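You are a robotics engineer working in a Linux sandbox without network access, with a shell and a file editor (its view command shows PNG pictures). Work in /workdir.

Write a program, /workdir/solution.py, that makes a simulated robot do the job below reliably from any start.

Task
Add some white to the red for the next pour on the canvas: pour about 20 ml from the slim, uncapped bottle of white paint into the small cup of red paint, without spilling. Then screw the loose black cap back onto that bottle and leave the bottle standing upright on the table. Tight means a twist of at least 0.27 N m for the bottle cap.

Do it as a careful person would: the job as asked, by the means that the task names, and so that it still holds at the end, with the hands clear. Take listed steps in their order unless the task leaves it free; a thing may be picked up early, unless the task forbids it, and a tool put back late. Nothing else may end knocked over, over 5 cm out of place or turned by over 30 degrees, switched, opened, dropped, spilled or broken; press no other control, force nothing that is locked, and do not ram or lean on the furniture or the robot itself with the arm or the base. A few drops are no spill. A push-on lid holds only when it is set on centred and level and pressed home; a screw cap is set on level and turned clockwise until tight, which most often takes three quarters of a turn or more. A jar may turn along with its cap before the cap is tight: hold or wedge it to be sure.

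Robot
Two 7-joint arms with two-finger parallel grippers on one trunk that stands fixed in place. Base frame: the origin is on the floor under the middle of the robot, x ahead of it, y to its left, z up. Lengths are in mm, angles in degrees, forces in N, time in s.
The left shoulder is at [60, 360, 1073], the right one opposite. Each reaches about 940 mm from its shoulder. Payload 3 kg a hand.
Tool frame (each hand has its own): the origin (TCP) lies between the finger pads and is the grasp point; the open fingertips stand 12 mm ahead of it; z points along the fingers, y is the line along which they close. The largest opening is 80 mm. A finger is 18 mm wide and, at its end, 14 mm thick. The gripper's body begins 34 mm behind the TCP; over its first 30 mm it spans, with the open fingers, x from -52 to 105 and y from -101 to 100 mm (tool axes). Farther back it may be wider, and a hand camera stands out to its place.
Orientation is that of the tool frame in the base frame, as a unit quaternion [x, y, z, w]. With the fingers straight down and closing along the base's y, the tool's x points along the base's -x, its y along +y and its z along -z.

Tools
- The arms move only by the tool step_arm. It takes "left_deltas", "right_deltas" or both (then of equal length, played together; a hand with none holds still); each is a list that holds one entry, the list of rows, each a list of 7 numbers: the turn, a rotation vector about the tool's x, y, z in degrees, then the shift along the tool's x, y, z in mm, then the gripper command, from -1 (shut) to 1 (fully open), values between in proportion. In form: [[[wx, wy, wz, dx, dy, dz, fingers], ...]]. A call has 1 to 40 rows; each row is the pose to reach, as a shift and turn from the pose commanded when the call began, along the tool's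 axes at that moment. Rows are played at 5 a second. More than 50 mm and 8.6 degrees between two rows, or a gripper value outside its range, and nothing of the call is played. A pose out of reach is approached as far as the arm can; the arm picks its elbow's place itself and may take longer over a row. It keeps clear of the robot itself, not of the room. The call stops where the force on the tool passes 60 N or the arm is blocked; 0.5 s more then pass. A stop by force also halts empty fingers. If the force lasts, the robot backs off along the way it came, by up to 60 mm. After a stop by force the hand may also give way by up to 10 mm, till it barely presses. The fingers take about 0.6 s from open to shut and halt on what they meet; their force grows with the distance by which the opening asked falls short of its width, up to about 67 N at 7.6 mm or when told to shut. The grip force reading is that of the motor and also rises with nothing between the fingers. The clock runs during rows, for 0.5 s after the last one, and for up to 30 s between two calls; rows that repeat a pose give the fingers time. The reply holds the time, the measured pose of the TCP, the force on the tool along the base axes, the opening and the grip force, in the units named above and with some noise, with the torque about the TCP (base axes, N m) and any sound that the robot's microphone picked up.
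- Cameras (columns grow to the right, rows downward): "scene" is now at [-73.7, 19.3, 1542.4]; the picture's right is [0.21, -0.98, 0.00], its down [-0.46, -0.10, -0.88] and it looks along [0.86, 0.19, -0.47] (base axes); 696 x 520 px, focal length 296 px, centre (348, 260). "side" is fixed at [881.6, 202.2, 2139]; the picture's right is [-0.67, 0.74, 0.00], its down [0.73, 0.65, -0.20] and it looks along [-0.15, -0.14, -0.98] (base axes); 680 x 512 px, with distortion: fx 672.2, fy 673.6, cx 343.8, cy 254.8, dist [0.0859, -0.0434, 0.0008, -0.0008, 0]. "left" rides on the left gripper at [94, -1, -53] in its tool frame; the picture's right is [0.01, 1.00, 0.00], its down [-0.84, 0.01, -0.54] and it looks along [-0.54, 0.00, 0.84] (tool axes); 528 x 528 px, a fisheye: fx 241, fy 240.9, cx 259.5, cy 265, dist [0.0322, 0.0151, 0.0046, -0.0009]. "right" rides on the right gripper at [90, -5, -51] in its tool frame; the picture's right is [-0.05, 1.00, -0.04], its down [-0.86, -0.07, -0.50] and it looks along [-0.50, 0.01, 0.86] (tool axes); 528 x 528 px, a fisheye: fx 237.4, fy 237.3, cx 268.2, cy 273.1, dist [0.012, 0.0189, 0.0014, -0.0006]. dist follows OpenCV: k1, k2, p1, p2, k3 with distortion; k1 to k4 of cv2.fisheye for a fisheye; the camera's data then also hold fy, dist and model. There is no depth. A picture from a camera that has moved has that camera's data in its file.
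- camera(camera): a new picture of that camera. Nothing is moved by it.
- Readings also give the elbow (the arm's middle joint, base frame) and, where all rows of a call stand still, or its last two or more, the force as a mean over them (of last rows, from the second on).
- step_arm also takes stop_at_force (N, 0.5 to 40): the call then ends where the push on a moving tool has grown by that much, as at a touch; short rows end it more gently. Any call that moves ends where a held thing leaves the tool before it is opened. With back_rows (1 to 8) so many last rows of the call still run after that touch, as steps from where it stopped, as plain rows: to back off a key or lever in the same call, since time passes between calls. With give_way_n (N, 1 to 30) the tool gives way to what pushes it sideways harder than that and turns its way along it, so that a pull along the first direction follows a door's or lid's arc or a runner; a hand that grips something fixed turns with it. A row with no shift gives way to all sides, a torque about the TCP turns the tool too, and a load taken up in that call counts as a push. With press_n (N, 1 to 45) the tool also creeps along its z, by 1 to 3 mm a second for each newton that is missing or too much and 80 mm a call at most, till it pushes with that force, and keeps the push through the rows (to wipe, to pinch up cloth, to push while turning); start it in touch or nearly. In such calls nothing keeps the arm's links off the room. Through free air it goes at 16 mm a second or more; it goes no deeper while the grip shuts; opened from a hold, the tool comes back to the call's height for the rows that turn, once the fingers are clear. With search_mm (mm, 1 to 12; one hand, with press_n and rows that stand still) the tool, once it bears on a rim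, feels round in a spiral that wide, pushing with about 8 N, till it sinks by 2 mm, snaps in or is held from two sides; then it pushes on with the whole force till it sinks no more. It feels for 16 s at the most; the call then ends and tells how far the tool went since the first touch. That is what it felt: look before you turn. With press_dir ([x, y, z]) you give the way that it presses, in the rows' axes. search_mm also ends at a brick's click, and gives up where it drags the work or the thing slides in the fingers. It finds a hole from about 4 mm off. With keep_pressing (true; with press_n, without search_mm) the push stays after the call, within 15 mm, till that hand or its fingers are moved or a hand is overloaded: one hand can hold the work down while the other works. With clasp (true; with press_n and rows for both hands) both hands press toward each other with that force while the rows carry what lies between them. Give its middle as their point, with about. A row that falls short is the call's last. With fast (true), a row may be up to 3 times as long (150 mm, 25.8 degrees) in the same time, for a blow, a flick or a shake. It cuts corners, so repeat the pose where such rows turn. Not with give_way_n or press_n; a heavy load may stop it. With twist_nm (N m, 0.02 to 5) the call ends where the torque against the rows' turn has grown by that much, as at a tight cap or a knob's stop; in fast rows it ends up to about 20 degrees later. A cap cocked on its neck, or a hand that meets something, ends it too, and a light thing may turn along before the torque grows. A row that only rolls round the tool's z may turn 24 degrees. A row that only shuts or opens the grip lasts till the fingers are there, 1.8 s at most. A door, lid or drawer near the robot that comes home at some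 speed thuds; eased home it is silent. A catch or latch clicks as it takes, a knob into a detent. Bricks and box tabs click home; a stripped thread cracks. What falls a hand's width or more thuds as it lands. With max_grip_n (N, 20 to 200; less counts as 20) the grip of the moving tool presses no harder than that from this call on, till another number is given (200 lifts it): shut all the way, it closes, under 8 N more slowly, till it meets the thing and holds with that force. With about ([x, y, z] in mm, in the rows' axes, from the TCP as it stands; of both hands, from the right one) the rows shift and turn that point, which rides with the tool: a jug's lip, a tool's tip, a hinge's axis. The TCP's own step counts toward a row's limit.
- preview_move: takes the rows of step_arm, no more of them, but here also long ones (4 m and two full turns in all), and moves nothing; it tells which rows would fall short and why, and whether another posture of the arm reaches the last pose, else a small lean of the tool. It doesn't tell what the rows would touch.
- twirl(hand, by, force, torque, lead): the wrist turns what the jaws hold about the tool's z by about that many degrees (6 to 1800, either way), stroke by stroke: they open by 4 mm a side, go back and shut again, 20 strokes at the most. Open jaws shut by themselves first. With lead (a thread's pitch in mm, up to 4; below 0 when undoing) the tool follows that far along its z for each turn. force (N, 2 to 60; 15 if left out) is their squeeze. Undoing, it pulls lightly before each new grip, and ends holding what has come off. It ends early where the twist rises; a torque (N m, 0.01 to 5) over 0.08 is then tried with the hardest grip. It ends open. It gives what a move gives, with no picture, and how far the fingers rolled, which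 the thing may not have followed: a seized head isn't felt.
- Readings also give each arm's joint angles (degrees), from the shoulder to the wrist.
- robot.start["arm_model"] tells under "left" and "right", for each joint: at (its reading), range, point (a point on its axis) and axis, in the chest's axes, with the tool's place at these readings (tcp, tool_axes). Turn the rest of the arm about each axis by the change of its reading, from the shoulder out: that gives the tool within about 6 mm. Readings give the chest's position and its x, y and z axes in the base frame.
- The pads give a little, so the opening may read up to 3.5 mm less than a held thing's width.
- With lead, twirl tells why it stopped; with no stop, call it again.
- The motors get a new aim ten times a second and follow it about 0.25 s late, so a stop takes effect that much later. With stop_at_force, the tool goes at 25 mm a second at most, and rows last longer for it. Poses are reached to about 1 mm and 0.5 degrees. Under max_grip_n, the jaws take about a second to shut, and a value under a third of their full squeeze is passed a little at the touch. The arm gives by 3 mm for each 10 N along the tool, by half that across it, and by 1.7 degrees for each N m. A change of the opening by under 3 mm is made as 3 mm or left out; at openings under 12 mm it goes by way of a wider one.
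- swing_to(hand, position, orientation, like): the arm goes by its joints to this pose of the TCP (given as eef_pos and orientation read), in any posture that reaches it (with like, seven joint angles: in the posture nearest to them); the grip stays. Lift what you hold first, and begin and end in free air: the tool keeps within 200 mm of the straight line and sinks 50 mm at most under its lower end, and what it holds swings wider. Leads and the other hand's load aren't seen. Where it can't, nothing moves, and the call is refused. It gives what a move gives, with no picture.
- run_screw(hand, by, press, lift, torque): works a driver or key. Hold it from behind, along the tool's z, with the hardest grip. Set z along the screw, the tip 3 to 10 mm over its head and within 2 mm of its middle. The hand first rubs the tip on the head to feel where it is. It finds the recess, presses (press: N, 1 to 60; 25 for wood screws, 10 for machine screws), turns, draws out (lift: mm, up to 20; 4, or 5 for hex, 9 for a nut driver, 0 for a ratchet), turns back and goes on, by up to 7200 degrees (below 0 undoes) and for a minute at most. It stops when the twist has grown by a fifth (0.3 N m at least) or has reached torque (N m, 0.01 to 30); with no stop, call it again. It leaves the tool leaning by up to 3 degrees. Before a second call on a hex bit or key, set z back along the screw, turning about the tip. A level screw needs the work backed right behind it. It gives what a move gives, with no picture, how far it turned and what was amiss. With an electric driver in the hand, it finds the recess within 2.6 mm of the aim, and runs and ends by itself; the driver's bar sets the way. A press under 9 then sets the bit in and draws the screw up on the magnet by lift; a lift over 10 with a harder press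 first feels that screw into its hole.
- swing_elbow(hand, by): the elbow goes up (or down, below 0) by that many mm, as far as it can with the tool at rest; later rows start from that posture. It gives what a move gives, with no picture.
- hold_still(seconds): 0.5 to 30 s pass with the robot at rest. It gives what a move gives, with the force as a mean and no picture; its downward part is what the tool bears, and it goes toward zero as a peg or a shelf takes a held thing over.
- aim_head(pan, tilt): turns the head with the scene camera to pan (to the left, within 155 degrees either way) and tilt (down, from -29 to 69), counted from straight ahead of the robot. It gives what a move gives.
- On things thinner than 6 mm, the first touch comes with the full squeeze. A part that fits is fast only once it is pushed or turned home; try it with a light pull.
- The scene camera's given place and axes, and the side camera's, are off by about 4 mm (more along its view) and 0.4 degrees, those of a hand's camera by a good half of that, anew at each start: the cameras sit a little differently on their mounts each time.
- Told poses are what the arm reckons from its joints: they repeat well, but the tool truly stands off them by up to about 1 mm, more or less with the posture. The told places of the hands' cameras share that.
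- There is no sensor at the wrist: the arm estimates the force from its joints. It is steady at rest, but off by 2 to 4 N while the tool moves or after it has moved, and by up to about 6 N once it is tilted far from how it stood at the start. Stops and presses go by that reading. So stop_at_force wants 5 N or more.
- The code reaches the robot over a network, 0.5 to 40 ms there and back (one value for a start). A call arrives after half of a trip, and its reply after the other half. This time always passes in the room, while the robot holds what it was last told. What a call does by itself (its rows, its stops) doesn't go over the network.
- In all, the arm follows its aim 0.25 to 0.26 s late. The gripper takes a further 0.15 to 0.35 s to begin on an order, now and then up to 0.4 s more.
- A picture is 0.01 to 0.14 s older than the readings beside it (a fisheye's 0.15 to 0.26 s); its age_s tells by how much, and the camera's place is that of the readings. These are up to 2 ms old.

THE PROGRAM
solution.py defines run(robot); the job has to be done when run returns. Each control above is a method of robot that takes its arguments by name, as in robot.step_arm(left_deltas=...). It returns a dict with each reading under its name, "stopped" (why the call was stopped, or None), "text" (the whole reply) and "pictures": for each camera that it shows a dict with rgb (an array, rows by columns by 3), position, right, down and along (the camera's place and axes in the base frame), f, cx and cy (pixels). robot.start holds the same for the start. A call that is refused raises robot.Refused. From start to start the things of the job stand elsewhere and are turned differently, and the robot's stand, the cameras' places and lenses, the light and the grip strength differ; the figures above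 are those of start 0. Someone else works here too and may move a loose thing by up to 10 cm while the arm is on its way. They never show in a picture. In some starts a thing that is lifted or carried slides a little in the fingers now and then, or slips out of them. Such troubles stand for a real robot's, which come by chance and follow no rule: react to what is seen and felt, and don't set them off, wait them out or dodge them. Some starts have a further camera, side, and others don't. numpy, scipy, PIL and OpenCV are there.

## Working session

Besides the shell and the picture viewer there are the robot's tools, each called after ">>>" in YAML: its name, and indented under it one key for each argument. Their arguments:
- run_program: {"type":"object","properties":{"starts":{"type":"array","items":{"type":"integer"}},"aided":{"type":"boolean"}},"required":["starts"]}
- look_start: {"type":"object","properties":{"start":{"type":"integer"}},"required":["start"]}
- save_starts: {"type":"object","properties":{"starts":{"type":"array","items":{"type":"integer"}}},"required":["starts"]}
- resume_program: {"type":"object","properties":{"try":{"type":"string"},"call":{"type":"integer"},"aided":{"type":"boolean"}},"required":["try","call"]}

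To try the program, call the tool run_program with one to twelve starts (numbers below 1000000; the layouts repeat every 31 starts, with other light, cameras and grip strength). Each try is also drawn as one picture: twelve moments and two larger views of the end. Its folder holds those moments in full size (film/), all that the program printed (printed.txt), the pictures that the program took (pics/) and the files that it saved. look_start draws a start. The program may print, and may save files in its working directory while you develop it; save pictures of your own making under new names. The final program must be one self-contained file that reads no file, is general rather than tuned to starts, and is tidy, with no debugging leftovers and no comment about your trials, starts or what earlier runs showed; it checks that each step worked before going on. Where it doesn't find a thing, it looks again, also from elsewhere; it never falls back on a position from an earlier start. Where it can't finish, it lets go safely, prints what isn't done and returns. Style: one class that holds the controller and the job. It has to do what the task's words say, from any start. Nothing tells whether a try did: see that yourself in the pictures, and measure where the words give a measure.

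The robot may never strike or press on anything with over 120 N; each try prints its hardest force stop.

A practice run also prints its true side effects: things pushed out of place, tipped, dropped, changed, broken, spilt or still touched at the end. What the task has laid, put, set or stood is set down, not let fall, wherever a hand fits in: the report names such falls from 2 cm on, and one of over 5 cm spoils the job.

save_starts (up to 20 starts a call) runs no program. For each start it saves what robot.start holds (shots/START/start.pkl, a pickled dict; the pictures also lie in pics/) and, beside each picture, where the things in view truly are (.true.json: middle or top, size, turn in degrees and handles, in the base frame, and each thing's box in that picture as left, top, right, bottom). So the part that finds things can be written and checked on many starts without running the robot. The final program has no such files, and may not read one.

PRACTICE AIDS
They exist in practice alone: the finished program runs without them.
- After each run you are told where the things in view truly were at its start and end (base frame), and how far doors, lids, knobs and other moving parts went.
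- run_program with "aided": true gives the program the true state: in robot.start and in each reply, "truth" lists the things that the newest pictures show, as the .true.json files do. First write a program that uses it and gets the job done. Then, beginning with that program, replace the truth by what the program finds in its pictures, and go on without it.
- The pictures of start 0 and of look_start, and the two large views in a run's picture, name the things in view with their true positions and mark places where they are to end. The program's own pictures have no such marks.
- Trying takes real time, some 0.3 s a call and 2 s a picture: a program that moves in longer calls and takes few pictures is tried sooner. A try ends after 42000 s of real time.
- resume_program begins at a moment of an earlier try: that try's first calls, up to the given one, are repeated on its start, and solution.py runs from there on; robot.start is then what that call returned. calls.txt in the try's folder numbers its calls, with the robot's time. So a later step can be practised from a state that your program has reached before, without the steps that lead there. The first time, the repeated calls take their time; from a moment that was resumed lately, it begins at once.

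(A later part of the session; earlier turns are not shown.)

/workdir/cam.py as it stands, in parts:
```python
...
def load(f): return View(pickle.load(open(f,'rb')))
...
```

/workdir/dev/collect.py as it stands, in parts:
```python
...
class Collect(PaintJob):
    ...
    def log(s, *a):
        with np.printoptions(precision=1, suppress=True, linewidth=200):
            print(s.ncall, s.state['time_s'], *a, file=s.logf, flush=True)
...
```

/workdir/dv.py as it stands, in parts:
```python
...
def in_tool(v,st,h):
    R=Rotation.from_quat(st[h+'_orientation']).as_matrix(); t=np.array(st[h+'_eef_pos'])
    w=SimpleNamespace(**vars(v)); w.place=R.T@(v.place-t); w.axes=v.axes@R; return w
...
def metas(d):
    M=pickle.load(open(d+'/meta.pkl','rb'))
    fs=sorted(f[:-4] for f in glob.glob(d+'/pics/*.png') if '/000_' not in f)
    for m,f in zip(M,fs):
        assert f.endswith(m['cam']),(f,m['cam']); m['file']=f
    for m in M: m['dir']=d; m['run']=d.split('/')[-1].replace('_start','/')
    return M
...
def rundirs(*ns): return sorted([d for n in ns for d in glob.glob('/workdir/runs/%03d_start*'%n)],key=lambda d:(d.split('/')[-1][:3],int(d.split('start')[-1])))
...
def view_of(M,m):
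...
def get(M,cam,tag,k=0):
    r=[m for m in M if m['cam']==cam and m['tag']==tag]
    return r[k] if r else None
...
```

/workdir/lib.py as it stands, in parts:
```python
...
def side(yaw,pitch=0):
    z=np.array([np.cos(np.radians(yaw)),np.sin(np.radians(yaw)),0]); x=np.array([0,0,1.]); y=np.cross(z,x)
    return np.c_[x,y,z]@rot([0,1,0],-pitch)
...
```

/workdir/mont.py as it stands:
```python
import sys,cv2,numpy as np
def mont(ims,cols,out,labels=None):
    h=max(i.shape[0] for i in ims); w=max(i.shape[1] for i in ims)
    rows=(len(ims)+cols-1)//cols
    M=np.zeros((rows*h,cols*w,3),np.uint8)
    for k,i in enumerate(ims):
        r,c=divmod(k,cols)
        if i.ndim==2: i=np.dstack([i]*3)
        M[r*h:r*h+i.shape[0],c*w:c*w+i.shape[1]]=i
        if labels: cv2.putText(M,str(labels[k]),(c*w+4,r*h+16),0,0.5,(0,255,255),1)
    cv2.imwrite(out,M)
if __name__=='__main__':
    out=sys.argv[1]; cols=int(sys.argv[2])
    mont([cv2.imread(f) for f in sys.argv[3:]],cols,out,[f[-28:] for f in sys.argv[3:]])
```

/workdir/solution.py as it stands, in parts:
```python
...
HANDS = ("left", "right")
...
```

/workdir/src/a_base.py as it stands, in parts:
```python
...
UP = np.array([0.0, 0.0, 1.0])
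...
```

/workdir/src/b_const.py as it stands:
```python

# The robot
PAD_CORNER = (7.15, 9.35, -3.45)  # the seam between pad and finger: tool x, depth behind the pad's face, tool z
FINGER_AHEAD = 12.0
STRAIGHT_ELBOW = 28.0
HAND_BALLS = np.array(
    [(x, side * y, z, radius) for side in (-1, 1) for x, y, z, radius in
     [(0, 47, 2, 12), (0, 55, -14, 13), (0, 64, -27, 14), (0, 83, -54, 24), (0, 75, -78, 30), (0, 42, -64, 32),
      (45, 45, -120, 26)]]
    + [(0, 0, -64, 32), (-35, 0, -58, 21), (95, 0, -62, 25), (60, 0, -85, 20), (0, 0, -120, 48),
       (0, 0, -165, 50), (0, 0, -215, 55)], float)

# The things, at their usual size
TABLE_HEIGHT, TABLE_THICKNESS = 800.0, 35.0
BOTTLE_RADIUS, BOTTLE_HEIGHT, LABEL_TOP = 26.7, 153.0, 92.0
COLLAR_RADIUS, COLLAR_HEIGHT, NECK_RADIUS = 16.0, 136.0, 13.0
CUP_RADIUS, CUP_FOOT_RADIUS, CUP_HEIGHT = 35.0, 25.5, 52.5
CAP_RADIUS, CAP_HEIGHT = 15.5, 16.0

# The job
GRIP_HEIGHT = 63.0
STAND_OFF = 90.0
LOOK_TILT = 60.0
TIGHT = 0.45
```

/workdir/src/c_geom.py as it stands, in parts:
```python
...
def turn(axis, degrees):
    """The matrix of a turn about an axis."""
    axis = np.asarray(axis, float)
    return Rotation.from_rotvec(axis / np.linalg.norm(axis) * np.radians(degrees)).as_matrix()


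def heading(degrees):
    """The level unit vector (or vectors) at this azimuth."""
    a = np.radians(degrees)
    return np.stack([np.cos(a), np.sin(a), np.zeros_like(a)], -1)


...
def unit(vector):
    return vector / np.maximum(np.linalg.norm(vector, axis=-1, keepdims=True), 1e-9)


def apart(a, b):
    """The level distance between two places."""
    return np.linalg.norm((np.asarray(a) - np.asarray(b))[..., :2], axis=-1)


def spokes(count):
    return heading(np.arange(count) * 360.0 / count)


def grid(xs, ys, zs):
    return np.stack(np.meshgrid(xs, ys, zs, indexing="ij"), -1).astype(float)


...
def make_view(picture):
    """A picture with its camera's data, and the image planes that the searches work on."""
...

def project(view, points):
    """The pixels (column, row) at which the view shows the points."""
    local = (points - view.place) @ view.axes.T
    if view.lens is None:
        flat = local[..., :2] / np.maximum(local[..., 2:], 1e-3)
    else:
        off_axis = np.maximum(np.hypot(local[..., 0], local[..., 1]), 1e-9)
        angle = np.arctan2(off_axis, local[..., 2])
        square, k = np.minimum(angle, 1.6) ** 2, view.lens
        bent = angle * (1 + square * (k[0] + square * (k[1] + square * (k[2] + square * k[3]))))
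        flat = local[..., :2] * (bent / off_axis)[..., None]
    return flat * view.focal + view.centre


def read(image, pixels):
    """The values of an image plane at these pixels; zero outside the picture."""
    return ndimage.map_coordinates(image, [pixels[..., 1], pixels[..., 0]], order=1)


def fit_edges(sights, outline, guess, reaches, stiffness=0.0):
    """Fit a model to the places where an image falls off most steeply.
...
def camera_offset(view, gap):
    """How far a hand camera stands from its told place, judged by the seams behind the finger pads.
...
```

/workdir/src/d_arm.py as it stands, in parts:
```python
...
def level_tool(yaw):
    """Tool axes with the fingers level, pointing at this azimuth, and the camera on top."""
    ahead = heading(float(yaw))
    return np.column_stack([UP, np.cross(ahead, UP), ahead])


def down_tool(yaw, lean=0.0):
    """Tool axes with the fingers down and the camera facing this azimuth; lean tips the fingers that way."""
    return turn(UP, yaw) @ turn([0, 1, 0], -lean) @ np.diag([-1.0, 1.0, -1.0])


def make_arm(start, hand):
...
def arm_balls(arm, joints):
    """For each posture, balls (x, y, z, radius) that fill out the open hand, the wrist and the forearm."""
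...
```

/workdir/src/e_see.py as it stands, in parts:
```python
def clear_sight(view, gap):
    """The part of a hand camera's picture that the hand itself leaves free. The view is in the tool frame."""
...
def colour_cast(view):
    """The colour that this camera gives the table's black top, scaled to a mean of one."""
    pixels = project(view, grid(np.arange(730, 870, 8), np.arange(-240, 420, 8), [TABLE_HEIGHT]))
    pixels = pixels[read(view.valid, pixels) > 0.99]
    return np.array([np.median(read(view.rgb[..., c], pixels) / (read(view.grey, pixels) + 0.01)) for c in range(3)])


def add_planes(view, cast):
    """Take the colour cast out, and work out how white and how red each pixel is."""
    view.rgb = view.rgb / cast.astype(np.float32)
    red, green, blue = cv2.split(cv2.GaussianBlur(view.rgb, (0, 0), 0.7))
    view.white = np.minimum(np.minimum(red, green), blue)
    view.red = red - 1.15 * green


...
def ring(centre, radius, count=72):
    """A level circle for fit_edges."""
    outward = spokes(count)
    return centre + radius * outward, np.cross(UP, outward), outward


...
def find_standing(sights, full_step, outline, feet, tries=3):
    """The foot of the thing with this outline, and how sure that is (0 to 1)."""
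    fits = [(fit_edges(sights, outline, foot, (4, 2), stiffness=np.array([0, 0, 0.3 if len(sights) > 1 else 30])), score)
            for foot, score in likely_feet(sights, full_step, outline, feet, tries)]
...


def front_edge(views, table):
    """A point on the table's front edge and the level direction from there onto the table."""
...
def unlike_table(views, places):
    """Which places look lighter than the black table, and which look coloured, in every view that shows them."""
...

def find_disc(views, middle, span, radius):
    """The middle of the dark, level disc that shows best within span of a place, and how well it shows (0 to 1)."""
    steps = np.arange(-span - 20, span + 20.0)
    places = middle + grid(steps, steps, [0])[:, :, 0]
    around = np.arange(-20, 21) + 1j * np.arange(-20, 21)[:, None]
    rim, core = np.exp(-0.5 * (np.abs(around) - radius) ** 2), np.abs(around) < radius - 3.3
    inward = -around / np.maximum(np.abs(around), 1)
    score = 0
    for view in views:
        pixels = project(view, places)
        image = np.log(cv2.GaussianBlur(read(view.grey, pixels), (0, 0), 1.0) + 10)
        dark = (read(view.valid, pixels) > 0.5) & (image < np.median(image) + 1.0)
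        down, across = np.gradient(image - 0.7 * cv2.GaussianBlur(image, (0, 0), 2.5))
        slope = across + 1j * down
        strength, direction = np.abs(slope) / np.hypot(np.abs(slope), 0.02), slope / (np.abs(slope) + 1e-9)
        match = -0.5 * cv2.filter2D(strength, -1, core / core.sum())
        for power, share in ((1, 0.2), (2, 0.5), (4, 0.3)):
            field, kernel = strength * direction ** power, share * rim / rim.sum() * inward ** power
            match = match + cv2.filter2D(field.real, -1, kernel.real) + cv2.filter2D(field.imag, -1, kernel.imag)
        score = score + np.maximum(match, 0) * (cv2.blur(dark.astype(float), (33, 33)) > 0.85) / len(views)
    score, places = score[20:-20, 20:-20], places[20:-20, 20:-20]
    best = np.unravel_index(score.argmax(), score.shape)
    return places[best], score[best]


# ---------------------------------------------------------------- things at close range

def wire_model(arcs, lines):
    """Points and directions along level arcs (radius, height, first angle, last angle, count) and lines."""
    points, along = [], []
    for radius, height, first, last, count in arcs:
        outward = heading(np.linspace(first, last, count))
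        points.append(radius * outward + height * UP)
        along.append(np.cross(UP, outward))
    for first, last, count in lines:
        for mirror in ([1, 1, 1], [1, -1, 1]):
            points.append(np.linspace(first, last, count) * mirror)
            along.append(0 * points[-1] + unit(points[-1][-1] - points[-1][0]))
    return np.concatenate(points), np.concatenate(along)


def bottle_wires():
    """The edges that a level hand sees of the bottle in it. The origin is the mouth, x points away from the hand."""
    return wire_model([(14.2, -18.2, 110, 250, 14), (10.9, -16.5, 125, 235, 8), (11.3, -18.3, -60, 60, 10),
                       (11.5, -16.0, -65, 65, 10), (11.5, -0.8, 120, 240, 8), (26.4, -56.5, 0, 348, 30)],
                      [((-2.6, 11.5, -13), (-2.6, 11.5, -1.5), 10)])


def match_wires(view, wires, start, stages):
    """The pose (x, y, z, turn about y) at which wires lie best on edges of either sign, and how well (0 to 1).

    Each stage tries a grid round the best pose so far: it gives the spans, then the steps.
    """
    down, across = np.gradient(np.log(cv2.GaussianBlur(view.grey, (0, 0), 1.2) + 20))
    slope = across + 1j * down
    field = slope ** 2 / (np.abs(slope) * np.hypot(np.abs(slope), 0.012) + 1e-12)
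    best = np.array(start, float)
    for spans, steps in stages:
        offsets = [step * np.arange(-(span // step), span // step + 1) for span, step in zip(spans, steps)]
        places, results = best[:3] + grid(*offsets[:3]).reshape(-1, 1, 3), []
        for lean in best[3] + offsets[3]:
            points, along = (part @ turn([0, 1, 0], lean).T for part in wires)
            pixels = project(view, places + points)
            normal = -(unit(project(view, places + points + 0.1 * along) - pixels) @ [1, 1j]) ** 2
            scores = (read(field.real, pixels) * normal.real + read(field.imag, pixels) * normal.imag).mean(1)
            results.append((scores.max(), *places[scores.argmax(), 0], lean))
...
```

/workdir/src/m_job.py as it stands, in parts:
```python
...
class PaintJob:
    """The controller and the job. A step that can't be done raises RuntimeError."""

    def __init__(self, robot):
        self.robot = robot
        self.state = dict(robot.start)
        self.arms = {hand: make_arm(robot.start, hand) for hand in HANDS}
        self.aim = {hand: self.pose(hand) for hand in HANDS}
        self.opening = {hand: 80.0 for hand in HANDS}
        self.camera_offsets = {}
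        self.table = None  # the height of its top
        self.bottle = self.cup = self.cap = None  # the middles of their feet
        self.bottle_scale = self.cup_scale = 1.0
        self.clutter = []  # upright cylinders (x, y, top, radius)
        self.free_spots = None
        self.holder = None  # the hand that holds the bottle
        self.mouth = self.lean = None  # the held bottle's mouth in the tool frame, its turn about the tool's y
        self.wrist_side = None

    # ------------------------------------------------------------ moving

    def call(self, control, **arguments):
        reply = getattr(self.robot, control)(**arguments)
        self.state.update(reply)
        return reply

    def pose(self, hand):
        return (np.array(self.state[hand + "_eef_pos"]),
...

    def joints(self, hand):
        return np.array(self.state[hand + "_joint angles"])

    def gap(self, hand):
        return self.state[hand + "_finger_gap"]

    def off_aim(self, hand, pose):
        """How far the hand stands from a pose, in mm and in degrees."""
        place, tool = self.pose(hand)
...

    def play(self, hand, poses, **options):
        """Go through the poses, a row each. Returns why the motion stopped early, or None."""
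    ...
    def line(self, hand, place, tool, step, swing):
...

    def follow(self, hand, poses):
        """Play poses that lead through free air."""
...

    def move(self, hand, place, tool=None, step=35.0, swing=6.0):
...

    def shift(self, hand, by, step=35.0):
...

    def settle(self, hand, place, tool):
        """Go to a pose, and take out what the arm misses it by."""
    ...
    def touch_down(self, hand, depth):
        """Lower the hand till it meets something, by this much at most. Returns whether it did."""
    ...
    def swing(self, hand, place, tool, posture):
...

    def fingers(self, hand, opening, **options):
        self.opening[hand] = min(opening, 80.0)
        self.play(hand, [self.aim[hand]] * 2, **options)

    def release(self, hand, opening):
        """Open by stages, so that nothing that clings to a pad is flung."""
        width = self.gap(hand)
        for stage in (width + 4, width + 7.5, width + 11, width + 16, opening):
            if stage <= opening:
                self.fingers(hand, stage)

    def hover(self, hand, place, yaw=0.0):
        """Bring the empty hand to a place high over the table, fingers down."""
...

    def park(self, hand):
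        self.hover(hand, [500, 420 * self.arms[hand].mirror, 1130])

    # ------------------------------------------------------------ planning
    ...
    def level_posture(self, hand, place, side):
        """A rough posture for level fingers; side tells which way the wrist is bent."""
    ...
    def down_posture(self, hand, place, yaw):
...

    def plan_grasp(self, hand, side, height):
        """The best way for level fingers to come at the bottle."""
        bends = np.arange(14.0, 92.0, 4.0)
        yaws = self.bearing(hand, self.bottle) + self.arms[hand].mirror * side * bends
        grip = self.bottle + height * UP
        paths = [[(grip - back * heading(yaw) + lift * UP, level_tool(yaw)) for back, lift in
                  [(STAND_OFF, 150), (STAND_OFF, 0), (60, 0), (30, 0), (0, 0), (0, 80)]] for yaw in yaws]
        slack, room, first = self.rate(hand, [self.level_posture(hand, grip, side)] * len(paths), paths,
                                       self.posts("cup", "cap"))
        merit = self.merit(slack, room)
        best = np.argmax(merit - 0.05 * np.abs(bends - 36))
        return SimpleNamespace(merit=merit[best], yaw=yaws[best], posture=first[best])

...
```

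```bash
cd /workdir && python3 - <<'E'
s=open('src/e_see.py').read()
i=s.index('# ---------------------------------------------------------------- things at close range')
s=s[:i]+'''# ---------------------------------------------------------------- things at close range

def wire_model(arcs, side):
    """Points and directions along level arcs and along an upright line and its mirror image.

    An arc is (radius, height, first angle, last angle, count); side is (x, y, lowest z, highest z, count).
    """
    points, along = [], []
    for radius, height, first, last, count in arcs:
        outward = heading(np.linspace(first, last, count))
        points.append(radius * outward + height * UP)
        along.append(np.sign(last - first) * np.cross(UP, outward))
    for sign in (1, -1):
        points.append(grid([side[0]], [sign * side[1]], np.linspace(*side[2:])).reshape(-1, 3))
        along.append(0 * points[-1] + sign * UP)
    return np.concatenate(points), np.concatenate(along)


def bottle_wires():
    """The edges of the collar, the neck and the label in a level hand's axes, from the bottle's mouth."""
    return wire_model([(14.2, -18.2, 110, 250, 14), (10.9, -16.5, 125, 235, 8), (11.3, -18.3, -60, 60, 10),
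                       (11.5, -16.0, -65, 65, 10), (11.5, -0.8, 120, 240, 8), (26.4, -56.5, 0, 348, 30)],
                      (-2.6, 11.5, -13, -1.5, 10))


def cap_wires(eye, bare):
    """The cap's outline, clockwise, from the middle of its rim.

    eye is the camera's height over the rim; no finger hides the cap's sides up to the height bare.
    """
    top = (110, 250) if eye < CAP_HEIGHT else (100, -100)
    rim = (250, 110) if eye > 0 else (-100, 100)
    return wire_model([(14.4, CAP_HEIGHT, *top, 14), (14.6, 0, *rim, 14)], (-4.6, 14.5, 1, bare, 8))


def match_wires(view, wires, start, stages, dark_inside=False):
    """The pose (x, y, z, turn about y) at which the wires lie best on edges, and how well they do (0 to 1).

    Each stage tries a grid round the best pose so far: it gives the spans, then the steps.
    """
    power, faint = (1, 0.06) if dark_inside else (2, 0.012)
    down, across = np.gradient(np.log(cv2.GaussianBlur(view.grey, (0, 0), 1.2) + 20))
    slope = across + 1j * down
    field = view.valid * np.abs(slope) / np.hypot(np.abs(slope), faint) * np.exp(1j * power * np.angle(slope))
    best = np.array(start, float)
    for spans, steps in stages:
        offsets = [step * np.arange(-(span // step), span // step + 1) for span, step in zip(spans, steps)]
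        places, results = best[:3] + grid(*offsets[:3]).reshape(-1, 1, 3), []
        for lean in best[3] + offsets[3]:
            points, along = (part @ turn([0, 1, 0], lean).T for part in wires)
            pixels = project(view, places + points)
            normal = (unit(project(view, places + points + 0.1 * along) - pixels) @ [-1j, 1]) ** power
            scores = (read(field.real, pixels) * normal.real + read(field.imag, pixels) * normal.imag).mean(1)
            results.append((scores.max(), *places[scores.argmax(), 0], lean))
        score, best = max(results)[0], np.array(max(results)[1:])
    return best, score


def fit_rim(view, guess, reaches):
    """The middle of the cup's rim, and the share of the rim that is seen."""
    rim, share, contrast = fit_edges([(view, view.red)], lambda _, middle: ring(middle, CUP_RADIUS + 0.6), guess,
                                     reaches, stiffness=np.array([0, 0, 0.5]))
    return rim, share if contrast > 4 else 0.0


def paint_depth(view, rim):
    """How far below the cup's rim the smooth wall meets the paint; None where that isn't seen."""
    depths = np.arange(4, 40, 0.2)
    pixels = project(view, rim - depths[:, None, None] * UP + cup_inner_radius(depths)[:, None, None] * spokes(120))
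    lengths = np.linalg.norm(pixels[0] - pixels[-1], axis=1)
    facing = (lengths > 0.6 * lengths.max()) & (read(view.valid, pixels[depths < 30]).min(0) > 0.99)
    if facing.sum() < 12:
        return None
    wall = np.log(np.stack([read(view.rgb[..., c], pixels) for c in range(3)], -1) + 25)
    slope = ndimage.gaussian_filter(wall, (3, 1, 0), order=(1, 0, 0), mode=("nearest", "wrap", "nearest"))
    change = np.linalg.norm(slope, axis=-1)[:, facing]
    profile = (change / np.hypot(change, 0.016)).mean(1)
    profile = profile[:profile.argmax() + 1]
    if np.ptp(profile) < 0.25:
        return None
    half = (profile.min() + profile.max()) / 2
    edge = profile.argmin() + np.argmax(profile[profile.argmin():] > half)
    return float(np.interp(half, profile[edge - 1:edge + 1], depths[edge - 1:edge + 1]))


def cup_inner_radius(depth):
    return CUP_RADIUS - 1.7 - 0.166 * depth


def volume_between(low, high):
    """What the cup holds between two depths under its rim."""
    return np.pi * cup_inner_radius((low + high) / 2 + MENISCUS) ** 2 * (low - high) / 1000
'''
open('src/e_see.py','w').write(s)
E
cat > t.py <<'E'
from dv import *
import time
rng=np.random.default_rng(0); W=bottle_wires(); L=level_tool(0)
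def up(v,m):
    v=in_tool(v,m['st'],'left'); v.place=L@v.place; v.axes=v.axes@L.T; return v
E=[];K=[]
for d in rundirs(11,12):
    M=metas(d); out=[]
    if get(M,'left','capped') is None: continue
    m=get(M,'left','set'); v=up(view_of(M,m),m)
    mo,q=match_wires(v,W,[0,0,89,0],[((8,1,6,0),(2,.5,.7,1)),((2,.5,1,0),(.5,.25,.25,1)),((.5,.2,.2,0),(.125,.1,.1,1))])
    m=get(M,'left','up'); fq=match_wires(up(view_of(M,m),m),W,[0,0,80,0],[((14,0.5,35,0),(2,.5,.7,1)),((2,.5,1,12),(1,.25,.5,2))])[1]
    out.append('%s %.2f f%.2f'%(mo[:3].round(1),q,fq))
    for tag,z,bare in (('over',2,3.3),('touch',-5,3.3),('capped',-12,14)):
        m=get(M,'left',tag); v=up(view_of(M,m),m); t=mo[:3]+z*UP; t0=time.process_time()
        r=[*t,0]
        for st in ([((6,5,7,0),(1.5,.5,.5,1))],[((1.5,.5,1,0),(.5,.25,.25,1)),((.5,.2,.2,0),(.125,.1,.1,1))]):
            r,q=match_wires(v,cap_wires(v.place[2]-r[2],bare),r,st,True)
        out.append('%s %.2f'%((r[:3]-mo[:3]).round(1),q))
        if tag=='capped': E.append(r[:3]-mo[:3]); K.append((v,mo[:3],r[:3]))
    print(M[0]['run'][4:],*out,'%.1f'%(time.process_time()-t0),sep=' | ')
print(np.median(E,0),np.std(E,0))
pickle.dump(K,open('v/capped.pkl','wb'))
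E
python3 t.py
```

```text
2 | [-1.1  0.1 89.4] 0.67 f0.35 | [ 1.5  0.1 -1.4] 0.81 | [  2.6   0.  -11.4] 0.60 | [  2.   -0.4 -14. ] 0.88 | 0.1
6 | [ 0.   0.  88.3] 0.69 f0.31 | [2.8 1.  1.7] 0.51 | [  0.6  -0.2 -10. ] 0.79 | [  1.    0.2 -13. ] 0.73 | 0.1
7 | [ 0.  -0.2 88.1] 0.67 f0.23 | [4.5 1.5 0.2] 0.57 | [  1.5   0.5 -10.2] 0.66 | [  1.2   0.4 -13.2] 0.83 | 0.1
8 | [-0.9  0.4 88.6] 0.65 f0.30 | [ 3.6  1.4 -0.7] 0.68 | [ 3.2  1.6 -0.8] 0.67 | [  1.6  -0.2 -13.5] 0.79 | 0.1
10 | [ 1.1 -0.8 89.2] 0.57 f0.25 | [ 1.5  1.1 -0.2] 0.74 | [ 2.6  1.2 -1. ] 0.76 | [  1.8   0.2 -13.2] 0.83 | 0.1
11 | [ 0.9  0.4 88.1] 0.56 f0.31 | [-1.1 -0.  -2.5] 0.77 | [-0.1  0.2 -8.3] 0.67 | [ -0.5  -0.4 -13. ] 0.80 | 0.1
12 | [ 0.   0.2 89.4] 0.71 f0.31 | [-2.5  1.5  6.1] 0.49 | [  5.2   1.4 -10.5] 0.44 | [ -1.2   0.6 -13.8] 0.88 | 0.1
13 | [ 1.2 -1.1 89.2] 0.68 f0.34 | [1.6 0.  1.1] 0.83 | [  3.4  -0.2 -10.8] 0.61 | [  1.5   1.4 -13.4] 0.78 | 0.1
14 | [ 1.6 -0.8 90.6] 0.63 f0.29 | [0.1 0.4 1.2] 0.59 | [0.9 0.4 0.8] 0.58 | [  0.5   0.5 -13.8] 0.82 | 0.1
15 | [ 2.4  0.  87.4] 0.69 f0.29 | [-3.1 -1.2  1.3] 0.59 | [  2.1  -0.1 -10.5] 0.74 | [  2.1  -0.4 -13.6] 0.69 | 0.1
16 | [ 0.2  0.2 89.4] 0.61 f0.24 | [ 1.9  0.9 -0.9] 0.75 | [ 2.2  0.8 -0.8] 0.74 | [  0.9   0.2 -13.2] 0.70 | 0.1
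17 | [ 0.5 -0.2 89.1] 0.63 f0.37 | [1.8 0.6 0.5] 0.64 | [ 3.  -0.2 -0.8] 0.63 | [  1.6   0.2 -13.2] 0.80 | 0.1
18 | [ 0.   0.  90.2] 0.64 f0.36 | [3.  1.6 0.4] 0.76 | [  2.1   0.8 -10.1] 0.68 | [  2.    0.6 -13.3] 0.76 | 0.1
19 | [-0.4 -0.1 89.9] 0.57 f0.33 | [1.6 0.6 0.2] 0.81 | [  2.2   0.2 -11. ] 0.57 | [  1.    0.2 -13.8] 0.77 | 0.1
21 | [-1.6 -1.  88.2] 0.71 f0.27 | [ 0.4  1.4 -0.8] 0.86 | [ 1.1  1.4 -1.2] 0.78 | [  1.1   0.3 -13.4] 0.82 | 0.1
23 | [-1.8  0.8 88.8] 0.62 f0.27 | [ 2.   0.  -0.5] 0.83 | [  2.   -0.2 -11.3] 0.69 | [  1.   -0.6 -13.8] 0.80 | 0.1
24 | [ 1.1  0.6 89.2] 0.70 f0.26 | [ 1.6  0.  -0.3] 0.69 | [ 0.4  1.  -0.8] 0.80 | [  1.1  -0.1 -13.2] 0.81 | 0.1
25 | [ 0.  -0.8 89.4] 0.55 f0.30 | [4.1 2.5 1.3] 0.50 | [ 1.   0.9 -7.8] 0.57 | [  2.8   2.2 -13.4] 0.65 | 0.1
26 | [-0.8  0.4 87.6] 0.66 f0.38 | [1.6 0.1 0.4] 0.75 | [  2.4  -1.2 -10.8] 0.59 | [  1.   -0.5 -13.4] 0.87 | 0.1
27 | [-0.4  0.2 89.7] 0.74 f0.24 | [4.1 0.9 0.5] 0.65 | [  2.1   0.2 -10.8] 0.67 | [  3.2   0.6 -14.1] 0.64 | 0.1
[  1.19   0.2  -13.4 ] [0.97 0.64 0.31]
```

```bash
cd /workdir && cat > t.py <<'E'
from dv import *
K=pickle.load(open('v/capped.pkl','rb'))
def wires(eye,H,rt,rb,y):
    top = (115, 245) if eye < H else (95, -95)
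    return wire_model([(rt,H,*top,14),(rb,0,245,115,14)],(-4.4,y,1.5,13.5,10))
for par in [(16,14.4,14.6,14.5),(15.5,14.4,14.6,14.5),(15.5,14.2,14.4,14.2),(15.2,14.2,14.4,14.2),(15,14.2,14.4,14.2),(15.2,14,14.4,14.3),(15.2,13.6,14.4,14.3),(15.4,13.6,14.,14.3),(14.8,14.4,14.8,14.3)]:
    E=[]
    for v,mo,r in K:
        r,q=match_wires(v,wires(v.place[2]-r[2],*par),[*r,0],[((3,.5,1,0),(.5,.25,.25,1)),((.5,.2,.2,0),(.125,.1,.1,1))],True)
        E.append([*(r[:3]-mo),q])
    print(par,np.median(E,0),np.std(E,0),np.mean(E,0)[3].round(3))
E
python3 t.py
```

```text
(16, 14.4, 14.6, 14.5) [  1.06   0.2  -13.4    0.8 ] [1.02 0.64 0.33 0.07] 0.791
(15.5, 14.4, 14.6, 14.5) [  0.69   0.15 -13.12   0.84] [1.07 0.65 0.36 0.07] 0.828
(15.5, 14.2, 14.4, 14.2) [  0.06   0.15 -13.1    0.81] [1.06 0.63 0.34 0.07] 0.804
(15.2, 14.2, 14.4, 14.2) [ -0.25   0.18 -12.9    0.84] [1.06 0.61 0.38 0.07] 0.823
(15, 14.2, 14.4, 14.2) [ -0.44   0.15 -12.78   0.84] [1.06 0.62 0.37 0.07] 0.828
(15.2, 14, 14.4, 14.3) [ -0.06   0.2  -12.9    0.84] [1.09 0.63 0.36 0.07] 0.831
(15.2, 13.6, 14.4, 14.3) [ -0.19   0.15 -12.88   0.84] [1.06 0.64 0.34 0.07] 0.828
(15.4, 13.6, 14.0, 14.3) [ -0.25   0.12 -13.08   0.84] [1.08 0.64 0.36 0.07] 0.831
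(14.8, 14.4, 14.8, 14.3) [ -0.06   0.12 -12.75   0.84] [1.07 0.64 0.37 0.08] 0.816
```

```bash
cd /workdir && cp -r src v/src_old && python3 - <<'E'
import re
def sub(f,a,b,n=1):
    s=open(f).read(); assert a in s,(f,a); open(f,'w').write(s.replace(a,b) if n==0 else s.replace(a,b,n))
sub('src/e_see.py','''    top = (110, 250) if eye < CAP_HEIGHT else (100, -100)
    rim = (250, 110) if eye > 0 else (-100, 100)
    return wire_model([(14.4, CAP_HEIGHT, *top, 14), (14.6, 0, *rim, 14)], (-4.6, 14.5, 1, bare, 8))''',
'''    top = (115, 245) if eye < CAP_HEIGHT else (95, -95)
    rim = (245, 115) if eye > 0 else (-95, 95)
    return wire_model([(14.0, CAP_HEIGHT, *top, 14), (14.4, 0, *rim, 14)], (-4.6, 14.3, 1, bare, 8))''')
sub('src/c_geom.py','''def project(view, points):''','''def seen_from(view, origin, axes):
    """The view with its camera's data in another frame."""
    return SimpleNamespace(**{**vars(view), "place": axes.T @ (view.place - origin), "axes": view.axes @ axes})


def project(view, points):''')
sub('src/d_arm.py','''    """Tool axes with the fingers level, pointing at this azimuth, and the camera on top."""
    ahead = heading(float(yaw))
    return np.column_stack([UP, np.cross(ahead, UP), ahead])''',
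'''    """Tool axes with the fingers all but level, pointing at this azimuth, and the camera on top."""
    return turn(UP, yaw) @ turn([0, 1, 0], GRIP_PITCH) @ np.array([[0.0, 0, 1], [0, -1, 0], [1, 0, 0]])''')
s=open('src/b_const.py').read(); i=s.index('# The things')
open('src/b_const.py','w').write(s[:i]+'''# The things, at their usual size
TABLE_HEIGHT, TABLE_THICKNESS = 800.0, 35.0
BOTTLE_RADIUS, BOTTLE_HEIGHT, LABEL_TOP, NECK_RADIUS = 26.7, 152.0, 92.0, 11.5
CUP_RADIUS, CUP_FOOT_RADIUS, CUP_HEIGHT = 35.0, 25.5, 52.5
MENISCUS = 2.5  # how far above its level the paint's edge shows on the cup's wall
CAP_RADIUS, CAP_HEIGHT = 14.8, 15.4
CAP_SEATED, CAP_HOME = 10.0, 12.9  # how far the cap's rim lies under the mouth: set on, and screwed down

# The job
DOSE = 20.0
TIGHT = 0.45  # N m, well over the 0.27 that are asked for
GRIP_HEIGHT, GRIP_PITCH, GRIP_OPENING = 59.0, 4.0, 40.0
USUAL_MOUTH = (BOTTLE_HEIGHT - GRIP_HEIGHT) * UP
STAND_OFF, CARRY_HEIGHT, OVERHEAD = 90.0, 80.0, 210.0
LOOK_TILT, FIRST_TILT, LAST_TILT = 60.0, 84.0, 112.0
STROKE = 70.0
''')
s=open('src/m_job.py').read()
i=s.index('    def __init__'); j=s.index('    # ------------------------------------------------------------ moving'); k=s.index('    def plan_grasp')
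init='''    def __init__(self, robot):
        self.robot = robot
        self.state = dict(robot.start)
        self.arms = {hand: make_arm(robot.start, hand) for hand in HANDS}
        self.aim = {hand: self.pose(hand) for hand in HANDS}
        self.opening = {hand: 80.0 for hand in HANDS}
        self.camera_offsets, self.colour_casts = {}, {}

        self.table = None  # the height of its top
        self.bottle = self.cup = self.cap = None  # the middles of their feet, where they last stood
        self.clutter = []  # upright cylinders (x, y, top, radius)
        self.covered_spots = self.free_spots = None
        self.doubted = []  # places at which a closer look didn't show the bottle

        self.holder = None  # the hand that holds the bottle
        self.wrist_side = self.grip_yaw = None
        self.mouth, self.lean = USUAL_MOUTH, 0.0  # the held bottle's place and forward lean in the hand's frame
        self.lifted = False
        self.first_depth = None  # of the paint under the cup's rim
        self.poured = 0.0
        self.flow_tilt = FIRST_TILT
        self.cap_on = False

'''
plan='''    def plan_grasp(self, hand, side):
        """The best way for level fingers to come at the bottle."""
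        bends = np.arange(14.0, 92.0, 4.0)
        yaws = self.bearing(hand, self.bottle) + self.arms[hand].mirror * side * bends
        grip = self.bottle + GRIP_HEIGHT * UP
        paths = [[(grip - back * heading(yaw) + lift * UP, level_tool(yaw)) for back, lift in
                  [(STAND_OFF, OVERHEAD), (STAND_OFF, 0), (60, 0), (30, 0), (0, 0), (0, CARRY_HEIGHT)]] for yaw in yaws]
        slack, room, first = self.rate(hand, [self.level_posture(hand, grip, side)] * len(paths), paths,
                                       self.posts("cup", "cap"))
        merit = self.merit(slack, room)
        best = np.argmax(merit - 0.05 * np.abs(bends - 36))
        return SimpleNamespace(merit=merit[best], hand=hand, side=side, yaw=yaws[best], posture=first[best])

    def pour_pose(self, plan, tilt, lift=0.0):
        """The tool's pose with the bottle tipped by tilt and its lip over the cup."""
        ahead = heading(plan.way)
        upright = turn(UP, plan.yaw) @ turn([0, 1, 0], -self.lean)
        frame = turn(np.cross(UP, ahead), tilt) @ upright
        lip = self.mouth + upright.T @ ahead * NECK_RADIUS
        over_rim = np.interp(tilt, [0, 45, 70, 85, 100], [190, 108, 58, 38, 33]) + plan.lift + lift
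        short = np.interp(tilt, [0, LOOK_TILT], [80, 6])
        return self.cup + (CUP_HEIGHT + over_rim) * UP - short * ahead - frame @ lip, frame @ level_tool(0)

    def plan_pour(self, side):
        """The best way for the left hand to tip the bottle so that its own camera looks into the cup."""
        bearing = self.bearing("left", self.cup)
        plans = [SimpleNamespace(yaw=bearing + side * bend, way=bearing + side * bend - slant, tilt=0.0,
                                 lift=max(0, slant - 70), cost=0.05 * abs(bend - 38) + 0.4 * (slant - 50))
                 for bend in range(18, 64, 5) for slant in (50, 56, 62, 70, 80)]
        paths = [[self.pour_pose(plan, tilt) for tilt in np.linspace(0, LAST_TILT, 9)] for plan in plans]
        slack, room, _ = self.rate("left", [self.level_posture("left", self.cup, side)] * len(paths), paths,
                                   self.posts("cup"))
        for plan, merit in zip(plans, self.merit(slack, room + 10)):
            plan.merit = merit
        return max(plans, key=lambda plan: (plan.merit > 0, plan.merit - plan.cost))

    def plan_stand(self, hand, side):
        """The best free spot for this hand to stand the bottle on, where the right hand can cap it."""
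        cap, handy = np.zeros(3) if self.cap is None else self.cap, [730, -20, 0]
        spots = self.free_spots[(apart(self.free_spots, self.cup) > 95) & (apart(self.free_spots, cap) > 90)]
        if not len(spots):
            raise RuntimeError("there is no free spot on the table to stand the bottle on")
        over = [[(spot + lift * UP, down_tool(0)) for lift in (OVERHEAD, BOTTLE_HEIGHT)] for spot in spots]
        slack, _, _ = self.rate("right", [self.down_posture("right", spot, 0) for spot in spots], over, [])
        worth = np.minimum(self.merit(slack, 999), 0.3 * (apart(spots, cap) - 100))
        plans = [SimpleNamespace(spot=spots[i], merit=worth[i], bend=bend,
                                 yaw=self.bearing(hand, spots[i]) + self.arms[hand].mirror * side * bend)
                 for i in np.argsort(apart(spots, handy) / 30 - worth)[:60] for bend in (25, 38, 52)]
        paths = [[(plan.spot + (GRIP_HEIGHT + lift) * UP - back * heading(plan.yaw), level_tool(plan.yaw))
                  for back, lift in [(0, CARRY_HEIGHT), (0, 0), (45, 0), (STAND_OFF, 0)]] for plan in plans]
        posts = self.posts("cup", "cap") + ([(*cap[:2], self.table + 400, 55)] if hand == "left" else [])
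        slack, room, _ = self.rate(hand, [self.level_posture(hand, plan.spot, side) for plan in plans], paths, posts)
        for plan, merit in zip(plans, self.merit(slack, room - 10)):
            plan.merit = min(plan.merit, merit)
        return max(plans, key=lambda plan: plan.merit - 0.05 * abs(plan.bend - 38) - apart(plan.spot, handy) / 50)

    def plan_hold(self):
        """The best grasp for the left hand, with all that it is to do with the bottle in mind."""
        plans = [self.plan_grasp("left", side) for side in (1, -1)]
        for plan in plans:
            plan.merit = min(plan.merit, self.plan_pour(plan.side).merit, self.plan_stand("left", plan.side).merit)
            if plan.merit > 3:
                return plan
        return max(plans, key=lambda plan: plan.merit)

    def over_cap(self, place):
        """Where the right hand begins its way down to a cap at this place."""
        return place + OVERHEAD * UP - 30 * heading(self.bearing("right", place))

    def plan_cap_grasp(self, place, options=None):
        """The best yaw and lean for the right hand to come down on a cap; it leans only where it must to reach."""
        bearing = self.bearing("right", place)
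        options = options or ([(bearing + yaw, 0) for yaw in range(-90, 166, 15)]
                              + [(bearing + yaw, lean) for yaw in (-30, 0, 30) for lean in (10, 18)]
                              + [(bearing + yaw, -lean) for yaw in (-155, 155) for lean in (15, 25, 35)])
        posts = self.posts("bottle", "cup")
        if self.holder:
            balls = arm_balls(self.arms["left"], self.joints("left")[None])[0, :-2]
            posts += [(x, y, z + radius, radius) for x, y, z, radius in balls]
        paths = [[(stop, down_tool(*option)) for stop in
                  (self.over_cap(place), place + 120 * UP, place + 60 * UP, place + CAP_HEIGHT * UP)] for option in options]
        slack, room, _ = self.rate("right", [self.down_posture("right", place, yaw) for yaw, _ in options], paths, posts)
        merit, costs = self.merit(slack, room + 5), []
        for yaw, lean in options:
            tips = place + 35 * heading(np.array([yaw - 90, yaw + 90]))[:, None]
            crowding = 25 - apart(tips, self.covered_spots).min(initial=25)
            costs.append(0.03 * abs(yaw - 45) + crowding + (18 + 0.3 * abs(lean) if lean else 0))
        best = np.argmax(np.where(merit > 0, merit - costs, merit - 100))
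        return SimpleNamespace(merit=merit[best], yaw=options[best][0], lean=options[best][1])
'''
open('src/m_job.py','w').write(s[:i]+init+s[j:k]+plan)
sub('src/m_job.py','''    def release(self, hand, opening):
        """Open by stages, so that nothing that clings to a pad is flung."""
        width = self.gap(hand)
        for stage in (width + 4, width + 7.5, width + 11, width + 16, opening):
            if stage <= opening:
                self.fingers(hand, stage)
''','''    def release(self, hand):
        """Open a little, by stages, so that nothing that clings to a pad is flung."""
        for opening in self.gap(hand) + np.array([4, 7.5, 11, 16]):
            self.fingers(hand, opening)
''')
sub('src/m_job.py','''    def fingers(self, hand, opening, **options):
        self.opening[hand] = min(opening, 80.0)
        self.play(hand, [self.aim[hand]] * 2, **options)''','''    def fingers(self, hand, opening):
        self.opening[hand] = min(opening, 80.0)
        self.play(hand, [self.aim[hand]] * 2)''')
sub('src/m_job.py','''    def park(self, hand):
        self.hover(hand, [500, 420 * self.arms[hand].mirror, 1130])
''','''    def rise(self, hand, height):
        """Go straight up, unless the hand is that high over the table already."""
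        missing = self.table + height - self.aim[hand][0][2]
        if missing > 5:
            self.play(hand, self.line(hand, self.aim[hand][0] + missing * UP, None, 30, 6))

    def park(self, hand):
        self.hover(hand, [500, 420 * self.arms[hand].mirror, 1130])
''')
sub('src/m_job.py','''    def joints(self, hand):''','''    def hand_frame(self, hand):
        """The TCP, and axes that point ahead, to the left and up while the hand holds the bottle upright."""
        place, tool = self.pose(hand)
        return place, tool @ level_tool(0).T

    def joints(self, hand):''')
E
cat > src/n_look.py <<'E'

    # ------------------------------------------------------------ looking

    def look(self, camera, wait=0.5):
        self.call("hold_still", seconds=wait)
        view = make_view(self.call("camera", camera=camera)["pictures"][camera])
        if camera in HANDS:
            (place, tool), gap = self.pose(camera), self.gap(camera)
            if self.camera_offsets.get(camera) is None and gap > 78:
                self.camera_offsets[camera] = camera_offset(seen_from(view, place, tool), gap)
            if self.camera_offsets.get(camera) is not None:
                view.place = view.place + tool @ self.camera_offsets[camera]
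            view.valid = clear_sight(seen_from(view, place, tool), gap)
        if camera not in self.colour_casts:
            self.colour_casts[camera] = colour_cast(view)
        add_planes(view, self.colour_casts[camera])
        return view

    def look_around(self, aside):
        """Views of the table's front from both hands and, last, from the head."""
        views = []
        for hand, places in (("left", [[600, 290, 1100]]), ("right", [[660, -40, 1080], [600, -230, 1080]])):
            for place in places:
                self.hover(hand, np.add(place, aside))
                views.append(self.look(hand))
            self.park(hand)
        self.call("aim_head", pan=4, tilt=40)
        return views + [self.look("scene")]

    def survey(self):
        """Find the cup, the bottle and the cap, and see what else is on the table."""
        heights = TABLE_HEIGHT + np.array([-10, 0, 10]) if self.table is None else [self.table]
        feet = grid(np.arange(610, 1000, 6), np.arange(-350, 540, 6), heights).reshape(-1, 3)
        doubts = sum((apart(feet, place) < 40 for place in self.doubted), np.zeros(len(feet)))
        for aside in ([0, 0, 0], [-50, 90, -30], [60, -80, -30]):
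            views = self.look_around(aside)
            cup, cup_score = find_standing([(view, view.red) for view in views], 15, cup_outline, feet)
            bottle, score = find_standing([(view, view.white) for view in views], 30, bottle_outline, feet[doubts < 2], 6)
            if cup_score > 0.4 and score > 0.3:
                break
        else:
            raise RuntimeError("the bottle isn't to be seen standing" if cup_score > 0.4 else "the cup isn't to be seen")
        if self.table is None:
            self.table = (cup[2] + bottle[2]) / 2
        self.cup, self.bottle = self.on_table(cup), self.on_table(bottle)
        self.map_table(views)
        if not self.cap_on:
            self.find_cap()
            self.park("right")

    def on_table(self, place):
        return np.array([place[0], place[1], self.table])

    def map_table(self, views):
        """Note the other paint cups, the covered parts of the table, and the spots that are free."""
        cells = grid(np.arange(560, 1100, 5), np.arange(-420, 560, 5), [self.table])[:, :, 0]
        edge, inward = front_edge(views[:-1], self.table)
        inside = (cells - edge) @ inward
        others = (inside > 25) & (apart(cells, self.bottle) > 50) & (apart(cells, self.cup) > 60)
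        covered = ndimage.binary_opening(unlike_table(views, cells)[0] & others)
        tall = ndimage.binary_opening(unlike_table(views, cells + 35 * UP)[1] & others, np.ones((7, 7)))
        free = (5 * ndimage.distance_transform_edt(~covered & ~tall) > 45) & (inside > 55)
        free &= (cells[..., 0] < 840) & (np.abs(cells[..., 1]) < 270)
        sparse = cells[::3, ::3]
        self.clutter = [(x, y, self.table + 95, 12) for x, y, _ in sparse[tall[::3, ::3]]]
        self.covered_spots = cells[covered]
        self.free_spots = np.vstack([sparse[free[::3, ::3]], self.bottle])

    def find_cap(self):
        """Look for the cap from above: first where it was, then all along the table's front."""
        areas = ([] if self.cap is None else [self.cap]) + [[800, -180], [780, -290], [800, -60], [740, 80], [900, -200]]
        self.cap, best = None, 0.27
        for area in map(self.on_table, areas):
            bearing, shoulder = self.bearing("right", area), self.on_table(self.arms["right"].points[0])
            self.hover("right", shoulder + min(apart(area, shoulder) - 60, 670) * heading(bearing) + 250 * UP, bearing)
            top, score = find_disc(self.look("right"), area + CAP_HEIGHT * UP, 170)
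            if score > best:
                self.cap, best = self.on_table(top), score
            if best > 0.38:
                break

    def sight_bottle(self, hand, least):
        """Check from the level hand that the bottle stands where it is thought to, and refine that place."""
        view, steps = self.look(hand), np.arange(-12, 13, 4)
        foot, score = find_standing([(view, view.white)], 30, bottle_outline, self.bottle + grid(steps, steps, [0]), 1)
        if score < least:
            self.doubted.append(self.bottle)
            raise RuntimeError("the bottle doesn't stand where it was seen")
        if score > 0.45:
            self.bottle = self.on_table(foot)

    def see_cap(self, view, rim, bare, span):
        """The middle of the cap's rim in the hand's frame, near the place given; None where it isn't seen."""
        for stages in ([((6, span, 7, 0), (1.5, 0.5, 0.5, 1))], [((1.5, 0.5, 1, 0), (0.25, 0.25, 0.25, 1))]):
            pose, score = match_wires(view, cap_wires(view.place[2] - rim[2], bare), [*rim, 0], stages, dark_inside=True)
            rim = pose[:3]
        return rim if score > 0.5 else None

    def see_mouth(self, hand, spans, view=None):
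        """The mouth and the lean of the bottle between the fingers, in the hand's frame; None where it isn't seen."""
        view = seen_from(view or self.look(hand), *self.hand_frame(hand))
        if self.cap_on:
            rim = self.see_cap(view, self.mouth - CAP_HOME * UP, 13, spans[1])
            return None if rim is None else (rim + CAP_HOME * UP, 0.0)
        pose, score = match_wires(view, bottle_wires(), [*self.mouth, self.lean],
                                  [((*spans, 0), (2, 0.7, 0.7, 1)), ((2, 0.5, 1, 10), (1, 0.5, 0.5, 2)),
                                   ((0.5, 0.25, 0.25, 1), (0.25, 0.25, 0.25, 0.5))])
        return (pose[:3], pose[3]) if score > 0.45 else None
E
cat > src/o_bottle.py <<'E'

    # ------------------------------------------------------------ handling the bottle

    def hold_bottle(self):
        """Get the bottle into the left hand. One that stands awkwardly for it is moved first."""
        if self.holder:
            return
        plan = self.plan_hold()
        if plan.merit <= 0:
            fetch = max((self.plan_grasp(hand, side) for hand in HANDS for side in (1, -1)),
                        key=lambda fetch: min(fetch.merit, self.plan_stand(fetch.hand, fetch.side).merit))
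            self.take_bottle(fetch)
            self.move_bottle()
            self.let_go()
            plan = self.plan_hold()
        self.take_bottle(plan)

    def take_bottle(self, plan):
        if plan.merit < -3:
            raise RuntimeError("no hand can get at the bottle and on to the cup")
        hand, ahead = plan.hand, heading(plan.yaw)
        self.wrist_side, self.grip_yaw = plan.side, plan.yaw
        self.swing(hand, self.bottle + (GRIP_HEIGHT + OVERHEAD) * UP - STAND_OFF * ahead, level_tool(plan.yaw),
                   plan.posture)
        self.shift(hand, (130 - OVERHEAD) * UP)
        seen_twice = any(apart(place, self.bottle) < 15 for place in self.doubted)
        for least, back in ((0 if seen_twice else 0.35, STAND_OFF), (0.3, 55), (0.2, 0)):
            self.sight_bottle(hand, least)
            self.move(hand, self.bottle + GRIP_HEIGHT * UP - back * ahead, step=20)
        self.grip_bottle(hand)

    def grip_bottle(self, hand):
        """Centre the open hand on the standing bottle and close it."""
        self.mouth, self.lean = USUAL_MOUTH, 0.0
        seen = self.see_mouth(hand, (10, 6, 8))
        if seen is None:
            raise RuntimeError("the bottle isn't between the fingers")
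        place, frame = self.hand_frame(hand)
        self.settle(hand, place + frame @ np.clip(seen[0] - USUAL_MOUTH, [-12, -8, -3], 12), level_tool(self.grip_yaw))
        self.fingers(hand, GRIP_OPENING)
        self.holder = hand
        self.check_grip()
        place, frame = self.hand_frame(hand)
        self.bottle = self.on_table(place + frame @ self.mouth)

    def check_grip(self, view=None):
        """Follow the bottle's place in the fingers. With a view given, only a clear slide is taken up."""
        if self.gap(self.holder) < GRIP_OPENING + 4:
            raise RuntimeError("the bottle isn't in the fingers")
        seen = self.see_mouth(self.holder, (8, 0.7, 8) if view else (14, 0.7, 35), view)
        if seen and (view is None or np.linalg.norm(seen[0] - self.mouth) > 3):
            self.mouth, self.lean = seen
        if np.linalg.norm(self.mouth - USUAL_MOUTH) > 14 or not (seen or view):
            raise RuntimeError("the bottle has slid in the fingers")

    def lift_bottle(self):
        if not self.lifted:
            self.lifted = True
            self.shift(self.holder, CARRY_HEIGHT * UP, step=10)
        self.check_grip()

    def stand_bottle(self, spot, yaw, margin):
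        """Carry the bottle to a spot and feel for the table there, from margin above it on."""
        hand, place = self.holder, spot + BOTTLE_HEIGHT * UP - turn(UP, yaw) @ self.mouth
        self.move(hand, place + CARRY_HEIGHT * UP, level_tool(yaw), step=30)
        self.move(hand, place + margin * UP, step=20)
        for _ in range(2):
            touched = self.touch_down(hand, self.aim[hand][0][2] - place[2] + 8)
            if touched and self.pose(hand)[0][2] - place[2] < margin - 14:
                self.bottle, self.grip_yaw, self.lifted = spot, yaw, False
                return
        self.move(hand, place + CARRY_HEIGHT * UP, step=20)
        raise RuntimeError("the bottle didn't come down on the table")

    def move_bottle(self):
        """Stand the bottle where it can be capped, and keep hold of it there."""
        plan = self.plan_stand(self.holder, self.wrist_side)
        self.lift_bottle()
        self.stand_bottle(plan.spot, plan.yaw, 22)
        self.check_grip()
        if np.linalg.norm(self.mouth - USUAL_MOUTH) > 4 or abs(self.lean) > 2.5:
            hand = self.release_bottle()
            self.move(hand, self.bottle + GRIP_HEIGHT * UP, step=10)
            self.grip_bottle(hand)

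    def release_bottle(self):
        """Open the hand round the standing bottle; a bottle that clings to a pad is gripped and let go anew."""
        hand = self.holder
        for _ in range(4):
            self.release(hand)
            seen = self.see_mouth(hand, (6, 12, 5))
            if seen is None or abs(seen[0][1]) < 4.5:
                break
            self.fingers(hand, GRIP_OPENING)
        self.fingers(hand, 80)
        self.holder, self.lifted, self.mouth, self.lean = None, False, USUAL_MOUTH, 0.0
        return hand

    def back_off(self, hand):
        place, frame = self.hand_frame(hand)
        self.shift(hand, -np.clip(STAND_OFF - (self.bottle - place) @ frame[:, 0], 0, STAND_OFF) * frame[:, 0], step=15)

    def let_go(self):
        """Set down what the hands hold, open them and take them out of the way."""
        if self.pose("right")[1][2, 2] < -0.7:
            if self.holds_cap() and not self.cap_on:
                self.rise("right", OVERHEAD)
                self.put_cap_down(self.cap, self.plan_cap_grasp(self.cap))
            self.clear_right_hand()
        if self.holder:
            if self.lifted and self.gap(self.holder) > GRIP_OPENING + 4:
                self.rise(self.holder, GRIP_HEIGHT + CARRY_HEIGHT)
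                self.stand_bottle(self.bottle, self.grip_yaw, 70)
            self.release_bottle()
        for hand in HANDS:
            if self.pose(hand)[1][2, 2] > -0.7:
                self.back_off(hand)
                self.rise(hand, GRIP_HEIGHT + OVERHEAD)
                self.park(hand)
E
cat > src/p_pour.py <<'E'

    # ------------------------------------------------------------ pouring

    def pour(self):
        """Pour till the paint in the cup has risen by the dose."""
        if self.poured > DOSE - 2.5:
            return
        self.hold_bottle()
        self.lift_bottle()
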